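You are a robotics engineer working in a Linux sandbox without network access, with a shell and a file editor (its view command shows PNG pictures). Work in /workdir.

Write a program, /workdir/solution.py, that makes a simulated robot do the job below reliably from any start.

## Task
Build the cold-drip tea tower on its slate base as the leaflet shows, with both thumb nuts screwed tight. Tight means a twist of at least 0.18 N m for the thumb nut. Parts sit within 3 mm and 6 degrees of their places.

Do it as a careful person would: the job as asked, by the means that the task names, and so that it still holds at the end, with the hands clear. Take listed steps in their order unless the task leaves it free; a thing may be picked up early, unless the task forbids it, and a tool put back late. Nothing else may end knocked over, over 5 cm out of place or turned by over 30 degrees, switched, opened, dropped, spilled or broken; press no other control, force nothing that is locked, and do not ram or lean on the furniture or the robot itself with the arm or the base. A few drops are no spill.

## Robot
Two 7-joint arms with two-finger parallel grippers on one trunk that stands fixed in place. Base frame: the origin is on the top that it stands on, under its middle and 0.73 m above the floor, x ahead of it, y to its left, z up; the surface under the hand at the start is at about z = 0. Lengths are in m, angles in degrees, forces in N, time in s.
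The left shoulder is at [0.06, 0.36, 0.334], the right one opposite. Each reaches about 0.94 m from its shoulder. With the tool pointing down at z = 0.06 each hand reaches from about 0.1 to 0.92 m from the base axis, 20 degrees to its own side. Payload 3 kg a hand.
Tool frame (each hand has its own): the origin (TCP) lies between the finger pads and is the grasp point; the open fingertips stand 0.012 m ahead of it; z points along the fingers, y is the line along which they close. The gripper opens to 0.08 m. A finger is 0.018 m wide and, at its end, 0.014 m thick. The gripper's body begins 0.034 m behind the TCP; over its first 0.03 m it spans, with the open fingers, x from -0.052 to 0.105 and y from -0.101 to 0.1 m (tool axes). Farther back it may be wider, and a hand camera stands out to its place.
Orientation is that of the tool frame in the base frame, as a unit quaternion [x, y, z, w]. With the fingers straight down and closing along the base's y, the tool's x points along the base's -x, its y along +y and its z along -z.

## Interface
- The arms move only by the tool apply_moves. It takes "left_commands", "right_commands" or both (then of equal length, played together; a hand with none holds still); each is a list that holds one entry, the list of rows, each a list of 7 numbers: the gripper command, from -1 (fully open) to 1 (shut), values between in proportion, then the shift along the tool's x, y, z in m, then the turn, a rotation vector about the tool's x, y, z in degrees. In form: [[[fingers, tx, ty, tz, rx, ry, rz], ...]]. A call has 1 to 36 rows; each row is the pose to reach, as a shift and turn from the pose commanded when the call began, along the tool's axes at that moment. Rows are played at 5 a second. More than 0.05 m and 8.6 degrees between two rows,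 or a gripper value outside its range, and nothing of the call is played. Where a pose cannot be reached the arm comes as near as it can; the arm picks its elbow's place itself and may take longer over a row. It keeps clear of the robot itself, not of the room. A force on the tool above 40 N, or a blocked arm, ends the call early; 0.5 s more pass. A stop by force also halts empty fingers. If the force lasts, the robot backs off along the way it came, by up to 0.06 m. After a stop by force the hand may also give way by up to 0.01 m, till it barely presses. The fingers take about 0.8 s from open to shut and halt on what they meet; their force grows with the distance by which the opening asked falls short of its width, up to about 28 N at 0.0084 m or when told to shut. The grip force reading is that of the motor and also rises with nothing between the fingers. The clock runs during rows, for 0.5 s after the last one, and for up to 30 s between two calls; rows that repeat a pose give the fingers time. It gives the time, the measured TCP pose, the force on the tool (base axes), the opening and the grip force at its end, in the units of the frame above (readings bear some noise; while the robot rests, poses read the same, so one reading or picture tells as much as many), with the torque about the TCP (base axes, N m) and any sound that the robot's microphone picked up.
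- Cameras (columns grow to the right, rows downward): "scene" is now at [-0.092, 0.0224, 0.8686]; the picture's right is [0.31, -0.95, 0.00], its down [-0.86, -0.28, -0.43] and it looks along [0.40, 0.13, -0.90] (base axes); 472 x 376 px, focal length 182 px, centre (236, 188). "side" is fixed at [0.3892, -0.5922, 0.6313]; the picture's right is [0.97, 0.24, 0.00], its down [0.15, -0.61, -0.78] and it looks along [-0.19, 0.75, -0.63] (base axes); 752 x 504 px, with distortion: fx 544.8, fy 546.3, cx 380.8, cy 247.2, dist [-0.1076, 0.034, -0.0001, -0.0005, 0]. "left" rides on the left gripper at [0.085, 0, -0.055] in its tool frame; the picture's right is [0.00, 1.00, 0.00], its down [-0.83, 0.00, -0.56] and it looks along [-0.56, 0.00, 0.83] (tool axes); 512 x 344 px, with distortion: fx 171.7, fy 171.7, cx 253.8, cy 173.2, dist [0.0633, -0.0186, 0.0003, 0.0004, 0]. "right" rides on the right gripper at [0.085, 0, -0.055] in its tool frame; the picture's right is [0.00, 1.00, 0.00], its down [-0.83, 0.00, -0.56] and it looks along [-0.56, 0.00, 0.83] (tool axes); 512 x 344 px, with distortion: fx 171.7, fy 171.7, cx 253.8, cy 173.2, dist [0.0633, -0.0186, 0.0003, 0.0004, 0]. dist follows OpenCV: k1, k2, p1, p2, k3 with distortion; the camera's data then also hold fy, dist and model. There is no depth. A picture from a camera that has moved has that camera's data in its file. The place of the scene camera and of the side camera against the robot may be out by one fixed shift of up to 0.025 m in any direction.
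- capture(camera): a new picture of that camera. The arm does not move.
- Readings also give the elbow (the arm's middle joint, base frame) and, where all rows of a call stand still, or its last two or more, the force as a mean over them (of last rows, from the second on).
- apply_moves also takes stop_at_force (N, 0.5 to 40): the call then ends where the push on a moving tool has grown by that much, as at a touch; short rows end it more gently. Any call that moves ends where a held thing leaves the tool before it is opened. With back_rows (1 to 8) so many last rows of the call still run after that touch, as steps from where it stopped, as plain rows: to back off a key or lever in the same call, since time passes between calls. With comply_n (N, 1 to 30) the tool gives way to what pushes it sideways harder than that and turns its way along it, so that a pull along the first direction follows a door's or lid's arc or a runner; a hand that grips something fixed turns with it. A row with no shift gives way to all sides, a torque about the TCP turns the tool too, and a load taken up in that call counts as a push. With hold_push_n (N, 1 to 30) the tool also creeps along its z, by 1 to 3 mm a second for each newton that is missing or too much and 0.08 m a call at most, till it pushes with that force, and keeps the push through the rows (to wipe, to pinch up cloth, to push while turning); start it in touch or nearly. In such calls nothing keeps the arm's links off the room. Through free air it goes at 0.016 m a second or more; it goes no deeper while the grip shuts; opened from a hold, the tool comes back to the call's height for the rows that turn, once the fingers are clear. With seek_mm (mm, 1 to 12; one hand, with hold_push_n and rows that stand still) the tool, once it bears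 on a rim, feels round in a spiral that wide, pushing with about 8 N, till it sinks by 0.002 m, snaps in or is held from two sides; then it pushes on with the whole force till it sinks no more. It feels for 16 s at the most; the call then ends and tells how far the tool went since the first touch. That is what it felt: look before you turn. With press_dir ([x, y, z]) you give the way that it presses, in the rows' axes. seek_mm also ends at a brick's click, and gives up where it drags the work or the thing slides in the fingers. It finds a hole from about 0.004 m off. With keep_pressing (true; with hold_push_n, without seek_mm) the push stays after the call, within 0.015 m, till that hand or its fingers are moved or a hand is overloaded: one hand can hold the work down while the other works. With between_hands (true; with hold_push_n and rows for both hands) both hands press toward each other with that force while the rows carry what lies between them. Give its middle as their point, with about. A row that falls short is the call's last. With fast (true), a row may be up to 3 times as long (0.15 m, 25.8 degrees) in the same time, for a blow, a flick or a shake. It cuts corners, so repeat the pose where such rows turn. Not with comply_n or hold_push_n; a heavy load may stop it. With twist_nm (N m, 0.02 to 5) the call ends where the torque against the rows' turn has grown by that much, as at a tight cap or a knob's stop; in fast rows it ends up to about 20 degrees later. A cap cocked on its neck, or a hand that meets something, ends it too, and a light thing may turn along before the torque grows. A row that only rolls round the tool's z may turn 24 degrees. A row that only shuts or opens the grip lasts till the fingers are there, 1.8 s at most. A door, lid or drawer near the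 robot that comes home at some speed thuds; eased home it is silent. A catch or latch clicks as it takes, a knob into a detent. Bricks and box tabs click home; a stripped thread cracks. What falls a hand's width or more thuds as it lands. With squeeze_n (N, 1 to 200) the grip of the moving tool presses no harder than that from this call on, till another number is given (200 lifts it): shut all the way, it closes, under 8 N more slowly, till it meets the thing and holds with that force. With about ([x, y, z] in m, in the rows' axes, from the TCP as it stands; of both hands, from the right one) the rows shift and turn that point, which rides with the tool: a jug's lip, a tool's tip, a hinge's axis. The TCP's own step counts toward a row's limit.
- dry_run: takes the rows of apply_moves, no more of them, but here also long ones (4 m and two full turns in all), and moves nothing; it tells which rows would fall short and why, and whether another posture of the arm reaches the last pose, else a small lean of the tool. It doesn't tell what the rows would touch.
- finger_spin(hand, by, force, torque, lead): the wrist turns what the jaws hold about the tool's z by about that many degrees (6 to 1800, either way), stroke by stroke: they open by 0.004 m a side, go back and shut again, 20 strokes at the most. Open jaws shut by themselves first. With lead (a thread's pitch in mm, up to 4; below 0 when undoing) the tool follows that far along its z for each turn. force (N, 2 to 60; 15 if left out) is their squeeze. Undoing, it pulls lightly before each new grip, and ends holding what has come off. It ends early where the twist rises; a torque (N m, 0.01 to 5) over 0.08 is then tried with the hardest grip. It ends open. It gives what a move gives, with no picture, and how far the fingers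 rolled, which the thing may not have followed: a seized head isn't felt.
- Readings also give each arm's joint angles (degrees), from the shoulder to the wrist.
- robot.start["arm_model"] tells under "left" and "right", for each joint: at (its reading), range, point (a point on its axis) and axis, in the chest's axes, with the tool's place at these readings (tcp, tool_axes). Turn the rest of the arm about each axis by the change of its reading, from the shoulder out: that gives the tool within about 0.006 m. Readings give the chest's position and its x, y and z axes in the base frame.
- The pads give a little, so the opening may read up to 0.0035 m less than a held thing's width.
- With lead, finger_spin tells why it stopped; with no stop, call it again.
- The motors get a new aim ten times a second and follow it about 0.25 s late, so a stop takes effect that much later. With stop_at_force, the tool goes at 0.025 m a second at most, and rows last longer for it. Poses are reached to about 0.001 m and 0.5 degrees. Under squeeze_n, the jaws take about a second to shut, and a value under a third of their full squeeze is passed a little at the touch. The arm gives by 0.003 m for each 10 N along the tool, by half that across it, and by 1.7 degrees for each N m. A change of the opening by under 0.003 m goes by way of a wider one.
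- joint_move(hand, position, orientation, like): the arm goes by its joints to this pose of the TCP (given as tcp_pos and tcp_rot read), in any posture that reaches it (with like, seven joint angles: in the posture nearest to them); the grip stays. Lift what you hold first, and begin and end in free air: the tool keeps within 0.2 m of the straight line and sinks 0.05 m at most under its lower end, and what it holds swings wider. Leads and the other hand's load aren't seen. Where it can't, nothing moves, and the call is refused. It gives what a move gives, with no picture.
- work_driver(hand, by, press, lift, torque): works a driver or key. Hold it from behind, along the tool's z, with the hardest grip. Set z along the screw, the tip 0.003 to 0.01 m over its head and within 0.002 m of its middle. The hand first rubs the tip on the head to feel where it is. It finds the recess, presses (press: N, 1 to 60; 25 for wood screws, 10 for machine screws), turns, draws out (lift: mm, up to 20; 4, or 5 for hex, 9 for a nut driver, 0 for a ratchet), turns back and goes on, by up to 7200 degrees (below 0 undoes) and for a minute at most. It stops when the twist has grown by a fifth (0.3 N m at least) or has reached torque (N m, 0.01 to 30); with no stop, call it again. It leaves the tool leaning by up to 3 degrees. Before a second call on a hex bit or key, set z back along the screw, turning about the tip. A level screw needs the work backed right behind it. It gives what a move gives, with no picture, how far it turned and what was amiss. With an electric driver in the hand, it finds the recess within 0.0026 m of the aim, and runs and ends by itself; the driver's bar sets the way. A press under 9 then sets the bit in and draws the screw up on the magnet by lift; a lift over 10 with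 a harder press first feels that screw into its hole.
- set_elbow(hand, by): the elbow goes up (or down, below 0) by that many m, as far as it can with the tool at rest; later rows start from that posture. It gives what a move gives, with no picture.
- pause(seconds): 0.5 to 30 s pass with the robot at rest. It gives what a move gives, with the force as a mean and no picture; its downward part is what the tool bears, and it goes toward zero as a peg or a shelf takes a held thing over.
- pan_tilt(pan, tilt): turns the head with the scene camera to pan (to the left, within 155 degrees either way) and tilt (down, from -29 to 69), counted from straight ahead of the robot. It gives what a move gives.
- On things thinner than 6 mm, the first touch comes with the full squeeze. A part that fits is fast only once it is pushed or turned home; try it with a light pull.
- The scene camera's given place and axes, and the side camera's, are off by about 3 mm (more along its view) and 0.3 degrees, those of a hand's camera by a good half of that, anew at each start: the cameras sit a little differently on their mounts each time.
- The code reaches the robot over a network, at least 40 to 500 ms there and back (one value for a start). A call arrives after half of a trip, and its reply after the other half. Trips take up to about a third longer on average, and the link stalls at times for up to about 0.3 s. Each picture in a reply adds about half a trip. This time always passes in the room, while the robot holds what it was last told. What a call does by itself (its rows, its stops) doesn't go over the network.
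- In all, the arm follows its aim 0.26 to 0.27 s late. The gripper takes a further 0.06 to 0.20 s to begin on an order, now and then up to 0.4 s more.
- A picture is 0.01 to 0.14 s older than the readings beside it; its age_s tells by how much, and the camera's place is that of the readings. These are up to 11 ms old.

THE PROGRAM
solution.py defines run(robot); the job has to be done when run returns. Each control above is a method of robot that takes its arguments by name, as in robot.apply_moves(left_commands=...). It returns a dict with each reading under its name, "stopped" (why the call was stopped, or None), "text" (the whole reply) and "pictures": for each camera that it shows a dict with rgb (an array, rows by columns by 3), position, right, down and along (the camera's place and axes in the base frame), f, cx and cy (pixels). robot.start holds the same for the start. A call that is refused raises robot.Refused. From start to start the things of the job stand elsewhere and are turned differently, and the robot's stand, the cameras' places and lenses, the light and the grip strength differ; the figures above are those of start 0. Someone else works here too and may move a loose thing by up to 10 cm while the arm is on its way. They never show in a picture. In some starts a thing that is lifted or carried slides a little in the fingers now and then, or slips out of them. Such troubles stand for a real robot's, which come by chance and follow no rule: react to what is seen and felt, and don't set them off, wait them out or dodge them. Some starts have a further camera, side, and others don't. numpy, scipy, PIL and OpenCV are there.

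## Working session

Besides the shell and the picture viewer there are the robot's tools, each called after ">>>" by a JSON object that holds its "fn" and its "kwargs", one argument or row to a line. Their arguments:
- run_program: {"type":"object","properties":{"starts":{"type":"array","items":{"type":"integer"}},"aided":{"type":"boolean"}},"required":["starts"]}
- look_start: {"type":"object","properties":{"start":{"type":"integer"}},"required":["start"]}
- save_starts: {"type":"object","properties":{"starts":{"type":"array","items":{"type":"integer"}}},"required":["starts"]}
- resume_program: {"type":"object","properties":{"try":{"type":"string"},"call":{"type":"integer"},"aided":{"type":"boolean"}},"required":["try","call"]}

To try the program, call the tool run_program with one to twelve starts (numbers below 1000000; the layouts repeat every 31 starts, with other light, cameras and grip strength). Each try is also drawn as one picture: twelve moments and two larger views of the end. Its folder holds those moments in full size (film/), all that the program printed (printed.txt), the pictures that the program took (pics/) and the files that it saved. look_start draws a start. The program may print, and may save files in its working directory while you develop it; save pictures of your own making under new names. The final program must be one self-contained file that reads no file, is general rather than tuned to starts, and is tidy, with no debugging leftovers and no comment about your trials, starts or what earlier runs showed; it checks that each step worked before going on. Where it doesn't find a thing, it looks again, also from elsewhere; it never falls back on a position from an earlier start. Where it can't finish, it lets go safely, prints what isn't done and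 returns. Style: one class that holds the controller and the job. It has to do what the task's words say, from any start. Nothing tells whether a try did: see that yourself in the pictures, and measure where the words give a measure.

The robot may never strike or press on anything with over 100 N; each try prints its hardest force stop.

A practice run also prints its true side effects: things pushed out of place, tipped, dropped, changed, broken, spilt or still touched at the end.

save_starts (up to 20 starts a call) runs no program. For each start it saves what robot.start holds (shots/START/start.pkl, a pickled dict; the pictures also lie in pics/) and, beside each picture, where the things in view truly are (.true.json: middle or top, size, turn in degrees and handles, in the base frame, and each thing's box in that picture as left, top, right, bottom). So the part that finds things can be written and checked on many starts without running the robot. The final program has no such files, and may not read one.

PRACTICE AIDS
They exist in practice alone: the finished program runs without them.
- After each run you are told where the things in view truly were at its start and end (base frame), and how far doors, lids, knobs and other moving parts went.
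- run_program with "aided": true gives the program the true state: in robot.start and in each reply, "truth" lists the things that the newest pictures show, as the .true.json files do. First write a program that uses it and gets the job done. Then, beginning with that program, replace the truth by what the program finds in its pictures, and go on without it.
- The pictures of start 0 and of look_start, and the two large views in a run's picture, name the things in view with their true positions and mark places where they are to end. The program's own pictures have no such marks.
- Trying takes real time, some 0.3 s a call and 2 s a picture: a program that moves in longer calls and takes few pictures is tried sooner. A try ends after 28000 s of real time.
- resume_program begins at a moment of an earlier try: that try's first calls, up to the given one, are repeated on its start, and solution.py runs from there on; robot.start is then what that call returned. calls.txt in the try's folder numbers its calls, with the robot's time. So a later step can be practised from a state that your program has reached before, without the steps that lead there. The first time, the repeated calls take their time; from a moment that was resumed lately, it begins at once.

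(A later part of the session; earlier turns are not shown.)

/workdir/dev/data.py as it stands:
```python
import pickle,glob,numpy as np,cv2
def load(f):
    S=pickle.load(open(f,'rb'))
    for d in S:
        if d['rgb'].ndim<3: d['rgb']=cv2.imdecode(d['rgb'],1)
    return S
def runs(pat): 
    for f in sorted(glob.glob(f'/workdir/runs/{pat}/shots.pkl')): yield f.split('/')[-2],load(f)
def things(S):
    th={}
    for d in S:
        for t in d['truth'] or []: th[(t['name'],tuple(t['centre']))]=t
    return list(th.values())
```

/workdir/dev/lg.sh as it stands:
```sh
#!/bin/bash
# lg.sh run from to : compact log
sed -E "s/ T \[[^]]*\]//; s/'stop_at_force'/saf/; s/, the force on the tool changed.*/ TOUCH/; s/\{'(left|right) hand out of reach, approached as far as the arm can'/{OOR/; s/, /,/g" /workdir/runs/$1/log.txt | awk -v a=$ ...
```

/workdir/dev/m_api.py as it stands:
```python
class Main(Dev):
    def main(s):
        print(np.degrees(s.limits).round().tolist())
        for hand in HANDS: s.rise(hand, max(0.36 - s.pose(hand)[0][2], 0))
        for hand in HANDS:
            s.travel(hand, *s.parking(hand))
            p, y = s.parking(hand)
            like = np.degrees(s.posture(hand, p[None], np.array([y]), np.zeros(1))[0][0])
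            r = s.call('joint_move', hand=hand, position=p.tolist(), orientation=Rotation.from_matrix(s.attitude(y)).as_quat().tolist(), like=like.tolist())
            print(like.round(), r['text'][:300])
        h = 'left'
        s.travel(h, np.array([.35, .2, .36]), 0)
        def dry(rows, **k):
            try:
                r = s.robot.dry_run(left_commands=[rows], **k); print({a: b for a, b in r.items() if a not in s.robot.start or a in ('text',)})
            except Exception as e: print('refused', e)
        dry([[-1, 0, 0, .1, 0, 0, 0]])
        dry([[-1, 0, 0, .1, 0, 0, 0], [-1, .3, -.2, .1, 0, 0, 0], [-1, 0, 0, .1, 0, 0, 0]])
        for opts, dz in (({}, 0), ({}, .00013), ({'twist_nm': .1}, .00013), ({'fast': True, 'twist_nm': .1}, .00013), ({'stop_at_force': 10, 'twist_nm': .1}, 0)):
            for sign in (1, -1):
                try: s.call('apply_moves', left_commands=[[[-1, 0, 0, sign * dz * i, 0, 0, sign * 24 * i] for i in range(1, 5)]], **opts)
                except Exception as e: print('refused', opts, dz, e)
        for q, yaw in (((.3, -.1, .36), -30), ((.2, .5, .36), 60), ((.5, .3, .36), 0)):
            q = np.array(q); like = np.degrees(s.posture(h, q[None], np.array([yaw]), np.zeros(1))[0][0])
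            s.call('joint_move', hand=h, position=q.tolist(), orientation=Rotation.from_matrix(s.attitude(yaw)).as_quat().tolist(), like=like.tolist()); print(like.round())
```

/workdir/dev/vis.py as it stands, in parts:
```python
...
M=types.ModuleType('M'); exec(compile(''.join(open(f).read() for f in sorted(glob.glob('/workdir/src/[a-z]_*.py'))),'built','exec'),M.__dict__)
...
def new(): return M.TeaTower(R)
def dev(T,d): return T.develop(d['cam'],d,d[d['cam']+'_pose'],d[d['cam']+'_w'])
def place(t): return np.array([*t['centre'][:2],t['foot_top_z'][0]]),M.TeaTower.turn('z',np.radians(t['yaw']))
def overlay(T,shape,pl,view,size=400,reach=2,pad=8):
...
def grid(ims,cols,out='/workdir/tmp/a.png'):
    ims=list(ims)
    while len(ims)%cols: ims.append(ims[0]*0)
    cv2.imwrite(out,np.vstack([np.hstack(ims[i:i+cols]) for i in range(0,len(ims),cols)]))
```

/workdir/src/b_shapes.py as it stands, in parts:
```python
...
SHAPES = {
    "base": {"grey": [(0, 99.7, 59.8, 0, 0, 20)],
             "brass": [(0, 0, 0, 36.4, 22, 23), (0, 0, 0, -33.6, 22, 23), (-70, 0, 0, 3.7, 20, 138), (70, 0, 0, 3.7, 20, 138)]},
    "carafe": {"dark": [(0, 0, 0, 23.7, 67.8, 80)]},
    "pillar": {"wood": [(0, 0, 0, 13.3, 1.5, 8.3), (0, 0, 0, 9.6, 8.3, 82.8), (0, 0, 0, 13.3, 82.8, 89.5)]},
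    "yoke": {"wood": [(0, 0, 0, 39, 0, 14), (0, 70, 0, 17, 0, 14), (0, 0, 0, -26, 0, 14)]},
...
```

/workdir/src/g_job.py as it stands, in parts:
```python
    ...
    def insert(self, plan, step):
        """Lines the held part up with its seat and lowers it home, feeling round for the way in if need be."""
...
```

```bash
cd /workdir && dev/lg.sh 014_start0 64 80 | grep -v "^ "; dev/lg.sh 014_start0 66 80; echo; dev/lg.sh 014_start11 120 130; echo; grep -E "MARK|PLAN|HOLD|LOWERED|PLACED|STROKE|TIGHT" runs/014_start4/log.txt | cut -c1-170
```

```text
  66  181.5     l 36r  p [220.7,731.5,309.9] [22.1,-4.1] F [0.0,-0.4,-0.5] w 0.0613 0.0 q [-46,-27,-21,148,-8,54,-39]  
  67  185.6     l 17r  p [-49.1,778.9,360.7] [104.6,-0.5] F [-0.3,-0.1,-0.1] w 0.0613 0.0 q [-74,-24,-28,137,-13,65,10]  
  68  187.4     l joint_move  p [-49.2,778.7,361.0] [104.5,-0.5] F [-0.2,0.0,0.1] w 0.0613 0.0 q [-102,-22,-3,137,-2,64,1]  
  69  195.4     r 36r  p [320.2,-95.6,190.2] [50.3,-0.0] F [0.9,0.3,0.7] w 0.0463 0.2 q [-7,-27,57,158,34,42,-30]  
  70  196.6     r 2r  p [324.0,-96.8,190.5] [49.7,-0.1] F [-0.3,-0.2,0.4] w 0.0463 0.0 q [-7,-26,57,158,34,42,-29]  
  71  199.2     r joint_move  p [324.1,-96.8,190.0] [49.6,-0.3] F [-0.3,0.6,-0.2] w 0.0463 0.1 q [44,-16,1,160,1,35,-5]  
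  72  199.2 SEEN pillar 0.012 0.8338 0.4826
  72  199.2 FIND pillar True moved [-2.2,-1.0] err [0.3,-0.8] z [0.0,0.09] tilt 0
  73  201.4     r 5r  p [320.4,-98.1,119.7] [50.1,-0.0] F [0.0,0.2,-0.9] w 0.0463 0.0 q [43,-3,2,162,0,21,-5]  
  74  201.4 SEEN pillar 0.012 0.9601 0.7853
  74  201.4 FIND pillar True moved [0.0,-0.1] err [0.3,-0.9] z [0.0,0.09] tilt 0
  75  204.6     r 10r {saf: 3} p [319.9,-98.6,91.5] [50.1,-0.0] F [-0.2,-0.3,1.0] w 0.0463 0.0 q [43,3,2,162,0,16,-5]  
  76  205.6     r 1r  p [320.5,-97.4,89.3] [50.1,-0.0] F [0.3,-0.1,0.9] w 0.0463 0.0 q [43,3,2,161,0,15,-5]  
  77  207.7     r 1r {'squeeze_n': 200} p [320.5,-97.4,89.3] [50.1,-0.0] F [0.0,0.2,0.0] w 0.0261 27.9 q [43,3,2,161,0,15,-5]  
  79  210.3     r 7r  p [320.3,-97.4,189.5] [50.1,-0.0] F [0.0,-0.2,-0.4] w 0.0102 0.1 q [43,-16,2,161,1,36,-6]  
  80  211.4     r 19r  p [320.1,-97.6,189.4] [50.1,-0.0] F [-0.6,0.9,0.2] w 0.0001 20.6 q [43,-16,2,161,1,36,-6] stopped in row 2 (right hand): the held thing left the tool; the commanded po
  80  211.4 EXC Traceback (most recent call last):

 120  280.5     r 5r  p [-50.0,-778.5,361.1] [-104.7,-0.0] F [-0.5,0.0,0.2] w 0.0401 0.0 q [-45,-36,-51,135,-29,72,24]  
 121  283.8     r joint_move  p [-50.3,-778.8,361.1] [-104.8,-0.1] F [0.8,0.2,-0.3] w 0.0401 0.2 q [-101,-21,-3,137,-2,64,1]  
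 122  291.6     l 35r  p [504.0,233.5,114.6] [-92.8,-0.2] F [-0.6,0.2,-0.4] w 0.0333 0.1 q [-31,14,44,144,-21,27,-62]  
 123  293.9     l joint_move  p [503.9,233.0,114.7] [-92.8,-0.1] F [-0.2,0.4,0.3] w 0.0333 0.1 q [15,9,1,145,-1,26,-76]  
 124  293.9 SEEN yoke 0.012 0.9283 0.8619
 124  293.9 FIND yoke True moved [0.1,0.5] err [-1.2,-0.1] 0.5 z [0.0,0.014] tilt 0
 125  296.0     l 5r  p [504.5,234.7,44.2] [-92.8,-0.1] F [-0.5,0.1,-0.6] w 0.0333 0.1 q [14,21,1,143,-2,16,-76]  
 126  296.0 SEEN yoke 0.012 0.8735 0.5662
 126  296.0 FIND yoke True moved [-0.0,-0.1] err [-1.3,-0.2] 0.5 z [0.0,0.014] tilt 0
 127  299.1     l 10r {saf: 3} p [504.4,234.6,14.8] [-92.8,-0.1] F [0.6,-0.5,0.5] w 0.0333 0.0 q [14,26,1,142,-2,12,-75]  
 128  300.4     l 1r {'squeeze_n': 200} p [504.4,234.5,14.7] [-92.8,-0.1] F [0.0,-0.5,-0.2] w 0.0139 27.1 q [14,26,1,142,-2,12,-75]  
 130  303.2     l 7r  p [504.0,234.3,114.9] [-92.8,-0.1] F [-0.3,-0.8,-0.5] w 0.0001 20.8 q [13,9,3,145,-1,26,-76] stopped in row 7 (left hand): the held thing left the tool; the commanded p
 130  303.2 EXC Traceback (most recent call last):

  42  137.5 MARK ===== ('carafe', 0, 0.024, 0.02)
  42  137.5 PLAN right lean 0 yaws 50.0 40.0 relay None at [281.6, 196.6]
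  59  187.1 HOLD carafe met 0.83 change [-1.1, -0.1, -0.1] [0.0, 0.7, -0.0] err [0.6, 0.4, 0.2] tilt 0
  63  192.8 HOLD carafe met 0.91 change [-0.1, -0.3, 0.2] [-0.0, 0.2, 0.0] err [0.6, 0.6, -0.3] tilt 0
  64  196.0 LOWERED 0.0002
  67  199.2 PLACED carafe [1.0, 0.0] [0.02, 0.1] tilt 0 yaw 69.0 -162.0
  67  199.2 MARK ===== ('pillar', -0.07, 0.139, 0.02)
  67  199.2 PLAN left lean 0 yaws 120.0 0.0 relay None at [211.7, -170.8]
  88  260.7 HOLD pillar met 0.59 change [0.4, 0.5, -0.3] [0.1, -0.7, 0.0] err [1.7, 0.1, 0.2] tilt 1
  92  265.0 HOLD pillar met 0.63 change [0.1, 0.7, 0.3] [0.2, -0.3, 0.0] err [0.6, 0.2, -0.4] tilt 1
  97  278.7 LOWERED -0.0002
 100  282.0 PLACED pillar [0.6, -0.4] [0.02, 0.11] tilt 0 yaw 51.0 -162.0
 100  282.0 MARK ===== ('pillar', 0.07, 0.139, 0.02)
 100  282.0 PLAN right lean 0 yaws 80.0 0.0 relay None at [151.5, 205.8]
 119  334.2 HOLD pillar met 0.80 change [0.6, 0.5, 0.3] [0.2, -0.4, 0.0] err [0.5, -0.1, -0.0] tilt 1
 124  339.6 HOLD pillar met 0.83 change [0.0, 0.4, 0.3] [0.2, -0.2, -0.0] err [0.8, -0.3, -0.4] tilt 1
 131  355.6 LOWERED 0.0011
 134  359.2 PLACED pillar [-0.6, 0.4] [0.02, 0.11] tilt 0 yaw -145.0 -162.0
 134  359.2 MARK ===== ('yoke', 0, 0.139, 0.11)
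 134  359.2 PLAN left lean 0 yaws 220.0 220.0 relay None at [474.7, 211.2]
 152  405.8 HOLD yoke met 0.83 change [-0.7, 1.0, 0.2] [0.1, 0.0, -0.1] err [1.3, -1.1, -0.2] tilt 0
 156  410.1 HOLD yoke met 0.86 change [0.2, 0.2, 0.1] [0.0, 0.0, -0.0] err [-0.4, 0.4, -0.7] tilt 0
 158  414.4 LOWERED 0.0289
 159  415.8 LOWERED 0.0289
 161  416.9 HOLD yoke met 0.88 change [0.2, 0.1, -0.5] [0.0, 0.2, -0.0] err [0.5, -0.0, 0.6] tilt 0
 163  421.2 LOWERED 0.0286
 164  422.6 LOWERED 0.0286
 166  423.7 HOLD yoke met 0.88 change [-0.2, -0.2, 0.2] [-0.1, -0.0, -0.0] err [0.3, 0.6, 0.2] tilt 0
 169  428.9 LOWERED 0.0289
 170  430.2 LOWERED 0.0289
 173  432.4 HOLD yoke met 0.86 change [-0.0, 0.1, 0.5] [-0.3, 0.4, 0.0] err [-0.1, -0.3, 0.0] tilt 0
 178  440.1 LOWERED 0.0283
 179  441.4 LOWERED 0.028
 182  443.7 HOLD yoke met 0.86 change [-0.0, -0.3, -0.3] [-0.2, 0.7, -0.1] err [-0.3, 0.4, 0.4] tilt 1
 186  451.7 LOWERED 0.0003
 189  454.7 PLACED yoke [0.0, -1.0] [0.11, 0.124] tilt 0 yaw -161.0 -162.0
 189  454.7 MARK ===== ('thumb nut', -0.07, 0.139, 0.124)
 189  454.7 PLAN left lean 0 yaws 300.0 180.0 relay None at [429.2, 61.4]
 203  480.4 HOLD thumb nut met 0.94 change [1.3, -0.4, -1.0] [-0.0, -0.3, -0.0] err [1.5, 1.4, 0.4] tilt 0
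 208  485.9 HOLD thumb nut met 0.88 change [1.0, -0.5, -0.9] [-0.0, -0.2, -0.0] err [1.5, 1.6, 0.4] tilt 0
 210  489.6 LOWERED 0.0002
 210  489.6 MARK screw
 211  491.2 STROKE 59.8312 59.8312 False
 216  500.1 STROKE 60.3943 120.2255 False
 222  510.1 STROKE 60.404 180.6295 False
 226  518.0 STROKE 60.4222 241.0516 False
 234  530.1 STROKE 22.2145 263.2662 True
 240  544.0 TIGHT 59.8336 False [0.02, -0.03, -0.01]
 240  544.0 STROKE 59.8336 323.0998 True
 246  558.3 TIGHT 60.0521 False [0.01, -0.02, -0.02]
 246  558.3 STROKE 60.0521 383.1519 True
 251  571.5 TIGHT 59.8337 False [0.01, -0.03, -0.04]
 251  571.5 STROKE 59.8337 442.9856 True
 256  584.7 TIGHT 60.0619 False [-0.01, 0.01, 0.01]
 256  584.7 STROKE 60.0619 503.0475 True
 265  598.5 TIGHT 20.0679 True [0.0, -0.02, 0.0]
 268  601.6 PLACED thumb nut [-101.4, 50.6] [0.0, 0.021] tilt 180 yaw -85.0 -162.0
 268  601.6 MARK ===== ('thumb nut', 0.07, 0.139, 0.124)
 268  601.6 PLAN right lean 0 yaws 70.0 0.0 relay None at [544.8, -275.7]
 288  652.1 HOLD thumb nut met 0.91 change [-0.8, 0.5, -0.7] [0.0, 0.1, -0.0] err [-0.2, 0.5, -0.3] tilt 0
 294  658.7 HOLD thumb nut met 0.79 change [-1.1, 0.5, -0.1] [0.0, -0.7, -0.0] err [-0.2, -0.5, -0.2] tilt 0
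 296  662.9 LOWERED 0.0002
 296  662.9 MARK screw
 297  664.4 STROKE 59.982 59.982 False
 301  671.1 STROKE 60.2105 120.1924 False
 305  678.0 STROKE 60.2479 180.4404 False
 313  689.1 STROKE 60.0901 240.5304 False
 317  696.2 STROKE 60.1671 300.6976 False
 325  707.6 STROKE 60.0973 360.7948 False
 331  716.9 STROKE 59.8688 420.6637 False
 339  728.0 STROKE 60.2045 480.8682 False
 343  735.1 STROKE 60.0971 540.9652 False
 348  742.9 STROKE 60.6221 601.5873 False
 353  751.1 STROKE 60.1562 661.7436 False
 359  760.4 STROKE 59.9102 721.6537 False
 363  767.3 STROKE 60.0242 781.6779 False
 370  777.7 STROKE 59.9194 841.5973 False
 375  785.9 STROKE 59.953 901.5503 False
 382  796.9 STROKE 59.5945 961.1447 False
 387  805.5 STROKE 59.9441 1021.0889 False
 395  817.8 STROKE 38.15 1059.2389 True
 404  835.4 TIGHT 51.9319 True [-0.02, -0.02, 0.04]
 407  838.4 PLACED thumb nut [0.1, 0.1] [0.128, 0.149] tilt 0 yaw -85.0 -166.0
 407  838.4 MARK ===== ('leaf chamber', 0, 0.124, 0.104)
 407  838.4 PLAN right lean 15 yaws 340.0 30.0 relay None at [318.2, 355.6]
 412  852.9 PLAN left lean 25 yaws 20.0 330.0 relay None at [322.1, 444.3]
```

```bash
cd /workdir && awk '$1>=208 && $1<=240' runs/014_start4/log.txt | grep -v PIC | sed -E "s/, /,/g; s/'squeeze_n'/sq/; s/'twist_nm'/tw/" | cut -c1-215; grep -E "STROKE|TIGHT|LOWERED|PLAN" runs/014_start28/log.txt | cut -c1-100 | head -40
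```

```text
 208  485.9 BASE [0.2352,-0.0417,18.313] err [0.2,0.3] 0.3 z [0.0,0.139] tilt 0
 208  485.9 HOLD thumb nut met 0.88 change [1.0,-0.5,-0.9] [-0.0,-0.2,-0.0] err [1.5,1.6,0.4] tilt 0
 209  487.6     l 1r  p [168.0,-63.7,160.5] [-130.7,0.1] F [-0.7,-0.1,-0.1] T [0.02,0.05,0.01] w 0.0266 30.7 q [62,-1,14,149,0,32,-55]  
 210  489.6     l 7r {'stop_at_force': 4} p [168.3,-63.6,153.2] [-130.6,0.1] F [0.4,0.5,-1.0] T [-0.01,-0.02,-0.02] w 0.0266 30.4 q [62,0,14,149,0,30,-55] stopped in row 6 (left hand): the force on the tool changed 
 210  489.6 LOWERED 0.0002
 210  489.6 MARK screw
 211  491.2     l 3r {tw: 0.1,sq: 10} p [168.1,-63.2,154.0] [169.6,0.2] F [0.7,-0.6,0.7] T [0.0,-0.04,-0.02] w 0.0267 9.6 q [61,0,15,150,0,30,-115]  
 211  491.2 STROKE 59.8312 59.8312 False
 212  492.8     l 1r  p [167.7,-63.2,152.7] [169.1,0.1] F [0.3,0.4,-0.1] T [-0.02,0.0,-0.01] w 0.0368 0.1 q [61,0,15,150,0,30,-115]  {'heard': 'thud'}
 213  494.3     l 3r  p [167.6,-63.3,153.8] [-130.8,0.1] F [0.8,0.4,0.1] T [0.01,0.0,-0.01] w 0.0368 0.1 q [60,0,16,150,0,30,-55]  
 214  495.4     l 1r  p [169.2,-63.0,152.3] [-130.8,0.1] F [-0.1,-0.2,-0.7] T [0.04,-0.01,-0.01] w 0.0368 0.0 q [60,0,16,150,-1,30,-55]  
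 215  498.6     l 1r {sq: 10} p [169.1,-63.1,152.3] [-131.0,0.1] F [-1.0,-0.5,0.7] T [0.03,-0.02,-0.01] w 0.0 23.5 q [60,0,16,150,-1,30,-55]  
 216  500.1     l 3r {tw: 0.1,sq: 10} p [169.6,-63.1,151.4] [168.6,0.1] F [-0.4,0.2,0.2] T [-0.02,0.02,-0.01] w 0.0 23.6 q [58,0,17,150,0,30,-116]  
 216  500.1 STROKE 60.3943 120.2255 False
 217  501.7     l 1r  p [169.6,-63.1,151.4] [169.1,0.1] F [-0.5,-0.4,0.2] T [0.0,0.01,0.02] w 0.0369 0.1 q [58,0,17,150,0,30,-115]  
 218  503.2     l 3r  p [169.2,-63.1,151.4] [-130.1,0.2] F [-0.4,0.1,0.2] T [-0.03,0.01,0.02] w 0.0369 0.1 q [58,0,18,150,-1,30,-54]  
 219  504.4     l 1r  p [168.0,-63.1,153.7] [-131.1,-0.2] F [0.1,-0.2,-0.3] T [0.02,0.02,0.0] w 0.0369 0.0 q [58,0,18,150,0,30,-56]  
 220  505.5     l 1r  p [169.3,-63.1,152.5] [-131.1,-0.2] F [0.3,0.2,1.4] T [0.0,-0.01,-0.02] w 0.0369 0.1 q [58,0,18,149,0,30,-56]  
 221  508.6     l 1r {sq: 10} p [169.2,-63.1,152.4] [-131.1,-0.2] F [0.6,0.3,-0.1] T [0.01,-0.02,0.0] w 0.0 18.7 q [58,0,18,149,0,30,-56]  
 222  510.1     l 3r {tw: 0.1,sq: 10} p [169.5,-63.6,152.1] [168.5,-0.2] F [0.2,-0.9,0.3] T [0.06,0.0,0.0] w 0.0 18.3 q [56,1,19,149,0,31,-116]  
 222  510.1 STROKE 60.404 180.6295 False
 223  511.7     l 1r  p [169.5,-63.6,152.1] [168.9,-0.2] F [-0.3,0.3,0.1] T [0.03,0.01,-0.01] w 0.0368 0.0 q [56,1,19,149,0,31,-116]  
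 224  513.2     l 3r  p [169.3,-63.5,152.1] [-130.3,-0.2] F [-1.1,0.3,0.3] T [0.01,-0.01,-0.06] w 0.0368 0.0 q [56,0,19,149,0,30,-55]  
 225  516.5     l 1r {sq: 10} p [169.2,-63.5,151.8] [-130.7,-0.2] F [-0.1,-0.7,-0.5] T [0.01,-0.07,0.03] w 0.0001 17.5 q [56,0,19,149,0,30,-55]  
 226  518.0     l 3r {tw: 0.1,sq: 10} p [169.6,-63.9,151.4] [168.9,-0.2] F [-1.2,0.8,0.7] T [0.0,0.0,0.0] w 0.0001 17.2 q [55,1,21,149,0,30,-116]  
 226  518.0 STROKE 60.4222 241.0516 False
 227  519.5     l 1r  p [169.7,-63.9,151.3] [169.4,-0.2] F [-0.1,0.3,-0.2] T [-0.02,0.03,0.02] w 0.037 0.1 q [55,1,21,149,0,30,-115]  
 228  521.0     l 3r  p [169.5,-63.8,151.3] [-129.8,-0.2] F [0.2,-1.3,0.3] T [0.02,-0.04,0.01] w 0.037 0.0 q [54,1,21,149,0,30,-54]  
 229  522.2     l 1r  p [168.8,-62.4,152.3] [-130.7,-0.2] F [-0.6,1.0,0.4] T [0.0,0.03,0.0] w 0.037 0.0 q [54,0,21,150,0,30,-56]  
 230  523.3     l 1r  p [167.8,-63.3,151.0] [-130.7,-0.2] F [0.4,-0.4,-0.4] T [-0.01,0.03,0.02] w 0.037 0.1 q [54,1,21,150,0,30,-55]  
 231  524.5     l 1r  p [169.3,-64.1,152.3] [-130.7,-0.2] F [0.4,-0.2,0.7] T [-0.01,-0.01,0.0] w 0.037 0.1 q [54,0,21,149,0,30,-55]  
 232  525.6     l 1r  p [169.2,-62.4,152.2] [-130.7,-0.2] F [-1.2,0.1,0.1] T [0.01,0.01,0.0] w 0.037 0.0 q [54,0,21,150,0,30,-56]  
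 233  528.7     l 1r {sq: 10} p [168.9,-62.5,152.0] [-130.7,-0.1] F [0.2,1.0,-0.1] T [0.01,0.0,0.01] w 0.0 17.8 q [54,0,21,150,0,30,-55]  
 234  530.1     l 3r {tw: 0.1,sq: 10} p [168.9,-62.5,151.3] [-152.9,-0.1] F [0.2,0.3,-0.1] T [0.0,0.02,0.0] w 0.0 0.0 q [54,0,22,150,0,30,-77] stopped in row 3 (left hand): the force on the tool passed its limit at 
 234  530.1 STROKE 22.2145 263.2662 True
 235  531.6     l 1r  p [168.9,-62.5,151.4] [-152.7,-0.1] F [-0.4,-0.1,0.4] T [0.02,0.03,0.0] w 0.0371 0.2 q [54,0,22,150,0,30,-77]  {'stops so far': '1,the hardest at 40 N'}
 236  532.8     l 1r  p [168.9,-62.4,151.3] [-130.2,-0.1] F [0.5,0.7,1.0] T [-0.01,0.0,0.0] w 0.0371 0.0 q [54,0,22,150,0,30,-55]  {'stops so far': '1,the hardest at 40 N'}
 237  533.9     l 1r  p [168.8,-63.5,151.3] [-131.1,-0.1] F [0.1,0.8,-0.4] T [0.01,0.02,0.03] w 0.0371 0.0 q [54,1,22,149,0,30,-55]  {'stops so far': '1,the hardest at 40 N'}
 238  535.5     l 1r {sq: 200} p [168.8,-63.4,151.4] [-131.1,-0.1] F [0.7,-0.4,1.2] T [-0.02,-0.04,0.02] w 0.0 23.3 q [54,1,22,149,0,30,-55]  {'stops so far': '1,the hardest at 40 N'}
 239  542.6     l 31r {tw: 0.3} p [168.8,-63.4,152.0] [169.1,0.0] F [0.5,0.9,-0.6] T [0.03,0.0,-0.02] w 0.0 23.3 q [53,0,23,149,0,30,-115]  {'stops so far': '1,the hardest at 40 N'}
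 240  544.0 pause {'seconds': 0.5} [-0.21,-0.14,-0.09] [0.07,0.08,0.19]
 240  544.0 TIGHT 59.8336 False [0.02,-0.03,-0.01]
 240  544.0 STROKE 59.8336 323.0998 True
  41  128.5 PLAN left lean 55 yaws 80.0 230.0 relay [ 0.42 -0.2   0.  ] at [89.1, 534.3]
  62  181.2 PLAN right lean 0 yaws 20.0 320.0 relay None at [420.0, -200.0]
  74  214.6 PLAN right lean 0 yaws 30.0 320.0 relay None at [386.9, -155.7]
  89  238.5 LOWERED 0.0001
  92  241.2 PLAN right lean 0 yaws 140.0 0.0 relay None at [193.4, 203.6]
 112  276.1 LOWERED 0.0001
 115  278.6 PLAN right lean 0 yaws 100.0 0.0 relay None at [372.1, 346.3]
 134  308.9 LOWERED 0.0004
 137  312.0 PLAN left lean 0 yaws -20.0 160.0 relay None at [475.3, 427.7]
 162  368.1 LOWERED 0.0278
 163  369.1 LOWERED 0.0276
 168  375.5 LOWERED 0.0139
 169  376.6 LOWERED 0.0138
 175  382.4 LOWERED 0.0291
 176  383.5 LOWERED 0.0291
 184  390.9 LOWERED 0.0289
 185  392.0 LOWERED 0.0289
 191  398.0 LOWERED 0.0277
 192  400.4 LOWERED 0.0143
 193  401.6 LOWERED 0.0139
 200  410.0 LOWERED -0.0
 203  412.7 PLAN right lean 0 yaws 160.0 0.0 relay None at [437.6, 206.4]
 229  463.7 LOWERED 0.0009
 230  465.1 STROKE 69.5369 69.5369 False
 234  471.9 STROKE 70.358 139.8949 False
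 239  479.7 STROKE 70.257 210.1519 False
 243  486.5 STROKE 70.1508 280.3027 False
 247  493.5 STROKE 70.2034 350.5061 False
 251  500.3 STROKE 70.3049 420.811 False
 256  508.3 STROKE 70.1513 490.9623 False
 262  517.1 STROKE 70.4605 561.4228 False
 267  525.0 STROKE 70.2038 631.6266 False
 271  531.9 STROKE 70.5628 702.1895 False
 277  540.6 STROKE 70.614 772.8035 False
 281  548.5 STROKE 70.7151 843.5185 False
 286  557.1 STROKE 70.4596 913.9781 False
 290  565.1 STROKE 70.3055 984.2836 False
 295  573.7 STROKE 53.6217 1037.9053 True
 301  587.2 TIGHT 70.0495 False [0.03, -0.09, 0.06]
 301  587.2 STROKE 70.0495 1107.9548 True
```

```bash
cd /workdir && cat runs/006_start11/printed.txt | grep -iE "spin|nut" | cut -c1-330 | head -30; grep -n "finger_spin" dev/aided1.py
```

```text
===== thumb nut
   >> finger_spin None {'left_mean force': [0.19, 0.1, 0.13], 'right_mean force': [-0.03, 0.14, 0.11], 'fingers rolled': 1080.0, 'strokes': 7}
 377.4 l spin           p [323.1   0.8 152.4] e [0. 0. 0.] [0. 0. 0.] F [-0.6, -0.5, 0.7] T [0.01, 0.03, 0.02] w 0.0419 0.1 q [  23    2   30  147   -1   32 -186]
   >> finger_spin None {'left_mean force': [0.14, -0.02, -0.08], 'right_mean force': [0.01, -0.14, -0.15], 'fingers rolled': 900.0, 'strokes': 6}
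 439.8 l spin           p [323.4   0.2 149.3] e [0. 0. 0.] [0. 0. 0.] F [0.3, 0.1, -0.3] T [0.01, -0.03, -0.02] w 0.0409 0.1 q [  21    3   32  147   -3   31 -185]
   >> finger_spin None {'left_mean force': [0.08, -0.18, -0.23], 'right_mean force': [0.09, 0.02, -0.07], 'fingers rolled': 702.0, 'strokes': 6}
 503.6 l spin           p [323.    1.6 148. ] e [0. 0. 0.] [0. 0. 0.] F [-0.1, 0.1, -0.3] T [0.01, 0.01, 0.02] w 0.0402 0.2 q [  23    2   30  148   -2   31 -108]
[{'name': 'slate base', 'centre': [0.324, -0.068, 0.07], 'size': [0.2, 0.12, 0.139], 'yaw': -90.0, 'tilt': 0, 'foot_top_z': [0.0, 0.139]}, {'name': 'thumb nut', 'centre': [0.323, 0.002, 0.134], 'size': [0.027, 0.027, 0.021], 'yaw': -145.0, 'tilt': 0, 'foot_top_z': [0.124, 0.145]}, {'name': 'thumb nut', 'centre': [0.351, -0.221, 
===== thumb nut
   >> finger_spin None {'left_mean force': [0.02, -0.42, -0.47], 'right_mean force': [-0.01, 0.12, 0.07], 'fingers rolled': 1130.0, 'strokes': 7}
 593.0 l spin           p [ 322.7 -138.5  150.1] e [0. 0. 0.] [0. 0. 0.] F [-0.6, -0.2, -0.3] T [0.0, -0.02, 0.0] w 0.041 0.1 q [   4   34   60  122  -43   47 -200]
   >> finger_spin None {'left_mean force': [-0.01, 0.22, 0.27], 'right_mean force': [0.0, 0.05, -0.1], 'fingers rolled': 900.0, 'strokes': 6}
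 655.3 l spin           p [ 321.3 -139.   148.4] e [0. 0. 0.] [0. 0. 0.] F [0.2, 0.0, -0.6] T [-0.02, 0.0, -0.02] w 0.041 0.1 q [   2   37   63  122  -46   49 -199]
   >> finger_spin the twist at the wrist rose to the torque asked for {'left_mean force': [-0.08, -0.03, 0.06], 'right_mean force': [-0.07, 0.04, -0.2], 'fingers rolled': 426.0, 'strokes': 5}
 702.6 l spin           p [ 319.6 -139.1  147.4] e [0. 0. 0.] [0. 0. 0.] F [0.4, 0.4, 0.2] T [-0.01, 0.04, -0.01] w 0.0404 0.1 q [  17   26   46  124  -30   41 -100]
[{'name': 'slate base', 'centre': [0.321, -0.069, 0.07], 'size': [0.2, 0.12, 0.139], 'yaw': -92.0, 'tilt': 0, 'foot_top_z': [0.0, 0.139]}, {'name': 'thumb nut', 'centre': [0.323, 0.001, 0.134], 'size': [0.027, 0.027, 0.021], 'yaw': -147.0, 'tilt': 0, 'foot_top_z': [0.124, 0.145]}, {'name': 'thumb nut', 'centre': [0.319, -0.139, 
92:                rep=s.call('finger_spin',hand=h,by=1800,torque=0.25,lead=1.5); s.aim[h]=s.pose(h); print(rep['text'][-600:]); s.log(h,'spin')
```

```bash
cd /workdir && f(){ awk -v a=$2 -v b=$3 '$1>=a && $1<=b' runs/$1/log.txt | grep -vE "PIC|STROKE" | sed -E "s/, /,/g; s/'squeeze_n'/sq/; s/'twist_nm'/tw/; s/\{'stops so far.*//; s/ q \[[^]]*\]//" | cut -c1-215; }; f 014_start4 294 407 | grep -E "tw:|sq:|heard|HOLD|BASE|stop"; echo; f 014_start28 226 310 | grep -E "tw:|sq:|heard|HOLD|BASE|stop"
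```

```text
 294  658.7 BASE [0.2333,-0.0425,17.4355] err [-1.7,0.5] -0.6 z [0.0,0.139] tilt 0
 294  658.7 HOLD thumb nut met 0.79 change [-1.1,0.5,-0.1] [0.0,-0.7,-0.0] err [-0.2,-0.5,-0.2] tilt 0
 296  662.9     r 7r {'stop_at_force': 4} p [300.1,-21.6,153.5] [-130.5,0.2] F [0.4,1.1,-0.2] T [0.0,-0.02,0.0] w 0.0267 30.0 stopped in row 7 (right hand): the force on the tool changed by as much as was asked; the
 297  664.4     r 3r {tw: 0.1,sq: 10} p [300.5,-20.9,152.7] [169.6,0.3] F [2.2,1.5,1.0] T [0.0,-0.04,0.0] w 0.0266 9.9  
 300  669.6     r 1r {sq: 10} p [300.2,-22.1,152.6] [-130.5,0.2] F [0.5,-0.3,0.2] T [0.0,-0.01,0.0] w 0.0267 8.9  
 301  671.1     r 3r {tw: 0.1,sq: 10} p [299.7,-20.6,152.5] [169.3,0.3] F [-0.5,3.7,0.3] T [0.03,0.01,-0.05] w 0.0266 8.7  
 304  675.9     r 1r {sq: 10} p [300.6,-22.3,152.4] [-130.3,0.4] F [3.9,-0.7,-0.4] T [0.05,-0.01,0.0] w 0.0265 8.6  
 305  678.0     r 3r {tw: 0.1,sq: 10} p [300.3,-20.5,152.4] [169.4,0.4] F [-0.7,2.2,1.8] T [-0.04,-0.02,-0.03] w 0.0261 8.5  
 312  687.5     r 1r {sq: 10} p [300.4,-22.9,152.7] [-130.8,-0.4] F [-0.7,0.7,0.2] T [0.0,0.0,-0.05] w 0.026 9.5  
 313  689.1     r 3r {tw: 0.1,sq: 10} p [299.5,-21.0,152.7] [169.1,0.0] F [-0.7,5.6,1.4] T [0.02,0.0,-0.01] w 0.026 8.8  
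 316  694.7     r 1r {sq: 10} p [300.9,-22.3,152.3] [-131.0,-0.3] F [3.4,-2.8,0.2] T [0.01,0.01,-0.02] w 0.0261 8.9  
 317  696.2     r 3r {tw: 0.1,sq: 10} p [300.6,-21.1,152.2] [168.9,-0.1] F [0.5,4.9,1.5] T [0.0,0.03,-0.01] w 0.0261 9.3  
 324  706.1     r 1r {sq: 10} p [300.5,-22.8,151.8] [-130.5,0.0] F [3.3,-2.2,-0.3] T [-0.03,0.0,0.0] w 0.0261 8.7  
 325  707.6     r 3r {tw: 0.1,sq: 10} p [300.3,-21.4,151.6] [169.4,-0.2] F [3.7,2.6,-0.6] T [-0.04,-0.05,-0.04] w 0.0261 8.2  
 330  715.4     r 1r {sq: 10} p [301.6,-22.9,151.9] [-130.5,-0.1] F [4.8,-3.5,0.8] T [-0.02,0.0,-0.01] w 0.0259 8.6  
 331  716.9     r 3r {tw: 0.1,sq: 10} p [300.9,-21.2,151.5] [169.7,0.0] F [1.2,5.0,-0.1] T [-0.02,0.03,-0.01] w 0.0259 9.6  
 338  726.4     r 1r {sq: 10} p [301.6,-22.0,152.2] [-130.8,-0.1] F [2.8,-3.7,2.9] T [0.01,-0.04,0.04] w 0.026 8.2  
 339  728.0     r 3r {tw: 0.1,sq: 10} p [300.8,-20.0,151.8] [169.0,0.1] F [3.8,4.7,1.2] T [-0.01,-0.01,0.0] w 0.026 8.5  
 342  733.6     r 1r {sq: 10} p [301.2,-22.5,150.9] [-130.5,-0.1] F [3.7,-2.8,1.0] T [-0.06,0.0,-0.02] w 0.0263 8.6  
 343  735.1     r 3r {tw: 0.1,sq: 10} p [300.7,-20.3,150.7] [169.4,-0.0] F [2.0,2.9,-0.2] T [0.02,0.01,-0.01] w 0.0263 9.1  
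 347  741.4     r 1r {sq: 10} p [301.2,-22.5,151.3] [-131.0,-0.0] F [4.4,-2.7,0.5] T [0.0,-0.01,0.02] w 0.026 8.5  
 348  742.9     r 3r {tw: 0.1,sq: 10} p [300.7,-20.6,151.0] [168.4,0.2] F [3.1,4.2,0.4] T [-0.02,0.02,0.01] w 0.026 9.0  
 352  749.6     r 1r {sq: 10} p [301.6,-22.1,151.1] [-130.9,-0.0] F [6.1,-2.7,1.5] T [-0.02,-0.01,0.04] w 0.0261 9.2  
 353  751.1     r 3r {tw: 0.1,sq: 10} p [300.9,-19.7,151.2] [169.0,-0.1] F [2.6,4.2,-0.1] T [0.01,-0.02,-0.03] w 0.0261 8.8  
 358  758.8     r 1r {sq: 10} p [301.8,-22.1,149.9] [-131.2,-0.0] F [3.3,-2.9,-0.6] T [0.01,0.02,0.03] w 0.0259 9.1  
 359  760.4     r 3r {tw: 0.1,sq: 10} p [300.9,-19.8,149.6] [168.9,0.2] F [2.5,4.1,0.0] T [-0.06,0.02,0.06] w 0.0259 9.2  
 362  765.7     r 1r {sq: 10} p [302.0,-22.4,149.5] [-131.2,-0.0] F [3.1,-3.1,2.3] T [-0.03,0.0,0.01] w 0.0259 9.3  
 363  767.3     r 3r {tw: 0.1,sq: 10} p [300.9,-19.1,149.3] [168.7,0.3] F [3.1,4.4,0.9] T [0.0,0.02,-0.06] w 0.0259 8.6  
 369  776.1     r 1r {sq: 10} p [301.2,-22.6,150.0] [-131.3,0.1] F [2.9,-4.1,2.6] T [-0.03,-0.01,-0.01] w 0.0261 9.5  
 370  777.7     r 3r {tw: 0.1,sq: 10} p [300.9,-20.7,149.4] [168.8,0.3] F [4.7,5.0,-0.6] T [0.07,-0.01,0.0] w 0.0261 9.3  
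 374  784.4     r 1r {sq: 10} p [302.6,-22.3,150.4] [-130.7,0.5] F [6.7,-2.6,2.4] T [-0.01,-0.04,-0.06] w 0.0259 8.7  
 375  785.9     r 3r {tw: 0.1,sq: 10} p [301.6,-20.3,150.1] [169.3,0.3] F [7.5,4.8,0.5] T [0.07,-0.08,-0.01] w 0.0265 9.5  
 381  795.1     r 1r {sq: 10} p [302.5,-22.1,150.0] [-131.1,0.1] F [6.3,-3.1,2.1] T [-0.03,-0.03,-0.11] w 0.0263 9.8  
 382  796.9     r 3r {tw: 0.1,sq: 10} p [301.1,-19.0,149.9] [169.3,0.2] F [2.8,6.4,0.0] T [0.0,-0.03,0.01] w 0.0263 9.6  
 386  803.9     r 1r {sq: 10} p [302.2,-22.9,149.1] [-130.6,0.1] F [6.5,-3.4,2.7] T [-0.02,-0.01,-0.07] w 0.026 8.4  
 387  805.5     r 3r {tw: 0.1,sq: 10} p [301.6,-20.7,149.0] [169.4,0.3] F [2.4,4.7,0.1] T [0.06,0.02,0.01] w 0.026 8.3  
 394  816.2     r 1r {sq: 10} p [299.6,-23.0,148.3] [-130.7,0.1] F [2.8,-6.1,2.3] T [0.01,-0.06,-0.08] w 0.024 8.9  
 395  817.8     r 3r {tw: 0.1,sq: 10} p [294.5,-18.2,147.1] [-168.9,0.3] F [-6.4,3.7,0.2] T [-0.01,0.01,0.02] w 0.0219 8.9 stopped in row 3 (right hand): the torque grew by the amount asked; the commanded pose is no
 402  827.5     r 1r {sq: 200} p [300.7,-23.5,147.2] [-130.8,-0.0] F [2.4,-5.6,1.2] T [-0.01,0.01,-0.04] w 0.0241 30.3  
 403  834.0     r 31r {tw: 0.3} p [296.5,-22.1,146.6] [177.3,0.2] F [-0.5,-0.3,-0.7] T [-0.01,-0.02,0.01] w 0.0 24.2 stopped in row 29 (right hand): the held thing left the tool; the commanded pose is now the mea 

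 227  460.8 BASE [0.3215,0.1783,91.5838] err [-0.5,3.3] 0.6 z [0.0,0.139] tilt 0
 227  460.8 HOLD thumb nut met 0.87 change [0.2,0.4,-0.3] [0.0,-0.4,0.0] err [-0.2,0.2,-0.3] tilt 0
 229  463.7     r 7r {'stop_at_force': 4} p [323.8,108.0,153.8] [125.2,0.1] F [1.0,-0.2,0.4] T [0.02,0.02,0.02] w 0.0263 44.5 stopped in row 5 (right hand): the force on the tool changed by as much as was asked; the
 230  465.1     r 4r {tw: 0.1,sq: 10} p [323.8,107.5,153.8] [55.7,-0.1] F [0.1,-0.8,-0.8] T [-0.03,0.0,0.0] w 0.0266 10.9  
 233  470.5     r 1r {sq: 10} p [323.5,107.9,153.7] [125.0,0.1] F [-0.3,0.8,0.5] T [0.03,0.0,0.0] w 0.0 33.6  
 234  471.9     r 4r {tw: 0.1,sq: 10} p [323.3,108.2,152.9] [54.6,0.3] F [0.1,-0.3,0.4] T [0.01,-0.04,0.01] w 0.0 34.2  
 238  478.3     r 1r {sq: 10} p [323.9,108.2,153.5] [124.9,-0.1] F [-1.2,0.3,0.1] T [-0.01,0.02,-0.01] w 0.001 0.1  
 239  479.7     r 4r {tw: 0.1,sq: 10} p [323.6,107.9,152.9] [54.6,0.2] F [-0.1,0.7,-0.3] T [0.01,0.04,-0.01] w 0.001 0.1  
 242  485.1     r 1r {sq: 10} p [324.0,108.1,152.5] [125.3,-0.2] F [0.1,0.2,1.1] T [0.02,0.0,-0.01] w 0.0003 0.3  
 243  486.5     r 4r {tw: 0.1,sq: 10} p [323.6,108.4,152.4] [55.2,-0.3] F [1.3,0.4,0.5] T [-0.02,0.01,0.01] w 0.0003 0.1  
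 246  492.0     r 1r {sq: 10} p [323.4,108.1,152.2] [125.5,-0.1] F [0.2,-0.4,-0.3] T [0.0,0.02,0.0] w 0.0001 0.1  
 247  493.5     r 4r {tw: 0.1,sq: 10} p [323.5,108.2,152.2] [55.3,-0.3] F [0.6,-0.4,0.0] T [-0.01,-0.01,0.02] w 0.0001 0.0  
 250  498.9     r 1r {sq: 10} p [323.7,108.3,151.8] [125.7,-0.1] F [0.7,0.6,0.0] T [0.02,-0.02,0.0] w 0.0001 34.2  
 251  500.3     r 4r {tw: 0.1,sq: 10} p [323.9,108.3,151.8] [55.4,-0.4] F [0.3,-0.6,-0.6] T [-0.02,-0.01,0.04] w 0.0001 34.0  
 255  506.9     r 1r {sq: 10} p [323.9,108.2,151.3] [125.3,-0.2] F [-0.2,-0.5,0.1] T [0.02,-0.01,-0.03] w 0.0003 0.1  
 256  508.3     r 4r {tw: 0.1,sq: 10} p [324.1,107.9,151.4] [55.2,-0.5] F [0.6,-0.1,0.2] T [0.02,-0.01,0.0] w 0.0003 0.1  
 261  515.6     r 1r {sq: 10} p [323.9,108.0,151.6] [125.2,0.3] F [0.1,0.3,0.2] T [-0.03,0.0,0.01] w 0.0002 0.0  
 262  517.1     r 4r {tw: 0.1,sq: 10} p [324.4,108.3,151.4] [54.8,0.0] F [-0.1,0.4,0.8] T [-0.02,0.0,0.0] w 0.0002 0.1  
 266  523.5     r 1r {sq: 10} p [323.9,108.2,151.5] [125.4,0.2] F [-0.5,-0.3,0.6] T [-0.01,-0.01,0.04] w 0.0013 0.0 stopped in row 1 (right hand): the force on the tool passed its limit at 40 N (the readings are 
 267  525.0     r 4r {tw: 0.1,sq: 10} p [324.1,107.9,151.5] [55.2,0.1] F [0.4,-0.2,0.0] T [0.03,-0.01,-0.01] w 0.0 34.0  
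 270  530.5     r 1r {sq: 10} p [324.0,108.1,151.5] [125.7,0.3] F [0.0,0.8,0.7] T [0.03,0.01,0.02] w 0.0007 0.0  
 271  531.9     r 4r {tw: 0.1,sq: 10} p [323.9,108.3,151.6] [55.2,-0.3] F [0.3,0.0,2.5] T [-0.05,0.01,0.02] w 0.0006 0.0  
 276  539.1     r 1r {sq: 10} p [322.8,107.5,149.4] [125.2,0.2] F [-4.5,-2.8,0.5] T [-0.02,0.03,-0.02] w 0.0072 21.1  
 277  540.6     r 4r {tw: 0.1,sq: 10} p [326.1,107.0,150.5] [54.6,-0.1] F [4.9,-3.6,0.6] T [-0.05,-0.04,0.01] w 0.0072 20.4  
 280  546.5     r 1r {sq: 10} p [322.5,107.4,148.9] [125.9,0.2] F [-2.2,-2.6,0.3] T [0.04,0.01,-0.01] w 0.007 24.1  
 281  548.5     r 4r {tw: 0.1,sq: 10} p [326.0,107.7,149.8] [55.2,0.3] F [5.1,-2.4,-0.3] T [-0.03,-0.04,0.01] w 0.007 25.1  
 285  555.3     r 1r {sq: 10} p [322.0,106.3,148.2] [125.4,0.2] F [-3.0,-5.8,-0.2] T [-0.04,0.02,0.01] w 0.0074 20.4  
 286  557.1     r 4r {tw: 0.1,sq: 10} p [326.0,107.1,148.1] [54.9,0.3] F [4.3,-2.9,-0.3] T [-0.04,-0.04,-0.03] w 0.0074 20.8  
 289  563.3     r 1r {sq: 10} p [322.1,106.5,147.4] [125.7,0.2] F [-4.0,-5.5,-0.4] T [-0.08,0.04,0.03] w 0.0074 15.1  
 290  565.1     r 4r {tw: 0.1,sq: 10} p [325.0,106.9,147.7] [55.4,-0.1] F [3.8,-3.2,0.5] T [-0.05,-0.05,0.0] w 0.0074 15.0  
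 294  572.1     r 1r {sq: 10} p [322.8,106.4,147.4] [125.2,0.1] F [-2.2,-5.7,0.5] T [-0.04,0.0,-0.02] w 0.0073 24.7  
 295  573.7     r 4r {tw: 0.1,sq: 10} p [324.7,110.2,149.1] [71.6,-0.4] F [0.5,0.2,-0.7] T [-0.06,-0.01,0.03] w 0.0 33.9 stopped in row 4 (right hand): the held thing left the tool; the commanded pose is now the mea
 299  578.3     r 1r {sq: 200} p [322.6,108.6,147.6] [125.1,-0.4] F [-2.5,-0.1,0.9] T [0.03,0.04,-0.06] w 0.0 34.1  
 300  586.1     r 36r {tw: 0.3} p [326.9,109.8,149.9] [55.0,-0.7] F [6.4,5.8,0.8] T [0.06,-0.04,0.1] w 0.0 33.2  
 305  592.9     r 1r {sq: 200} p [322.7,108.7,147.9] [125.2,0.1] F [-2.3,0.3,-0.6] T [0.0,0.03,-0.01] w 0.0 34.1  
 306  600.7     r 36r {tw: 0.3} p [326.1,109.6,149.5] [55.4,-0.6] F [6.9,4.2,1.5] T [0.05,-0.08,0.04] w 0.0 34.0  
 309  605.4     r 4r  p [323.9,107.7,148.1] [125.6,0.3] F [0.6,-0.2,0.2] T [0.01,0.02,0.01] w 0.0358 0.0  {'heard': 'thud','stops so far': '1,the hardest at 40 N'}
```

```bash
cd /workdir && grep -hE "BASE|MARK ==" runs/014_start28/log.txt runs/014_start4/log.txt | cut -c1-100 | awk '{$2="";print}' | sed 's/z \[.*//' | paste - - | head -50; cat > tmp/t.py <<'E'
import sys; sys.path.insert(0,'dev')
from vis import *
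ims=[]
for r in ('014_start28','014_start4'):
    S=load(f'runs/{r}/shots.pkl'); last={}
    for d in S:
        if d['tag']=='insert' and d['step']>=3: last[d['step']]=d
    for d in last.values():
        T=new(); T.__dict__.update(d['belief']); v=dev(T,d)
        t=[t for t in d['truth'] if t['name']=='slate base'][0]
        ims.append(overlay(T,M.SHAPES['base'],place(t),v,600,pad=25))
grid(ims,3)
E
OMP_NUM_THREADS=1 python tmp/t.py
```

```text
30  BASE [0.3235, 0.1763, 91.5315] err [1.5, 1.3] 0.5 	41  BASE [0.3224, 0.1742, 91.3937] err [0.4, -0.8] 0.4 
41  MARK ===== ('carafe', 0, 0.024, 0.02)	85  BASE [0.3218, 0.174, 91.7851] err [-0.2, -1.0] 0.8 
88  BASE [0.3221, 0.1746, 91.6351] err [0.1, -0.4] 0.6 	92  MARK ===== ('pillar', -0.07, 0.139, 0.02)
106  BASE [0.3212, 0.1752, 91.5369] err [-0.8, 0.2] 0.5 	109  BASE [0.3217, 0.175, 91.5635] err [-0.3, 0.0] 0.6 
115  MARK ===== ('pillar', 0.07, 0.139, 0.02)	127  BASE [0.3225, 0.1749, 91.7322] err [0.5, -0.1] 0.7 
130  BASE [0.3223, 0.1748, 91.7691] err [0.3, -0.2] 0.8 	137  MARK ===== ('yoke', 0, 0.139, 0.11)
154  BASE [0.3233, 0.1745, 91.5829] err [1.3, -0.5] 0.6 	157  BASE [0.3235, 0.1746, 91.6094] err [1.5, -0.4] 0.6 
165  BASE [0.3235, 0.1746, 91.6449] err [1.5, -0.4] 0.6 	171  BASE [0.3234, 0.1747, 91.6003] err [1.4, -0.3] 0.6 
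179  BASE [0.3236, 0.1747, 91.6147] err [1.6, -0.3] 0.6 	188  BASE [0.3236, 0.1746, 91.5883] err [1.6, -0.4] 0.6 
196  BASE [0.3236, 0.1747, 91.588] err [1.6, -0.3] 0.6 	203  MARK ===== ('thumb nut', -0.07, 0.139, 0.124)
221  BASE [0.322, 0.1749, 91.5378] err [-0.0, -0.1] 0.5 	227  BASE [0.3215, 0.1783, 91.5838] err [-0.5, 3.3] 0.6 
29  BASE [0.2357, -0.0444, 18.6636] err [0.7, -2.4] 0.7 	42  BASE [0.236, -0.0401, 18.5447] err [1.0, 1.9] 0.5 
42  MARK ===== ('carafe', 0, 0.024, 0.02)	59  BASE [0.2365, -0.0426, 18.1326] err [1.5, -0.6] 0.1 
63  BASE [0.2367, -0.0427, 18.1686] err [1.7, -0.7] 0.2 	67  MARK ===== ('pillar', -0.07, 0.139, 0.02)
88  BASE [0.2348, -0.0416, 18.5586] err [-0.2, 0.4] 0.6 	92  BASE [0.2351, -0.0413, 18.5608] err [0.1, 0.7] 0.6 
100  MARK ===== ('pillar', 0.07, 0.139, 0.02)	119  BASE [0.2372, -0.0421, 18.2612] err [2.2, -0.1] 0.3 
124  BASE [0.2369, -0.0421, 18.2626] err [1.9, -0.1] 0.3 	134  MARK ===== ('yoke', 0, 0.139, 0.11)
152  BASE [0.2369, -0.0437, 18.6664] err [1.9, -1.7] 0.7 	156  BASE [0.2366, -0.0436, 18.6421] err [1.6, -1.6] 0.6 
161  BASE [0.2365, -0.0434, 18.6056] err [1.5, -1.4] 0.6 	166  BASE [0.2367, -0.0436, 18.6713] err [1.7, -1.6] 0.7 
173  BASE [0.2366, -0.0437, 18.6595] err [1.6, -1.7] 0.7 	182  BASE [0.2366, -0.0438, 18.6569] err [1.6, -1.8] 0.7 
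189  MARK ===== ('thumb nut', -0.07, 0.139, 0.124)	203  BASE [0.2354, -0.0419, 18.5623] err [0.4, 0.1] 0.6 
208  BASE [0.2352, -0.0417, 18.313] err [0.2, 0.3] 0.3 	268  MARK ===== ('thumb nut', 0.07, 0.139, 0.124)
288  BASE [0.2357, -0.0418, 17.896] err [0.7, 1.2] -0.1 	294  BASE [0.2333, -0.0425, 17.4355] err [-1.7, 0.5] -0.6 
407  MARK ===== ('leaf chamber', 0, 0.124, 0.104)	
```

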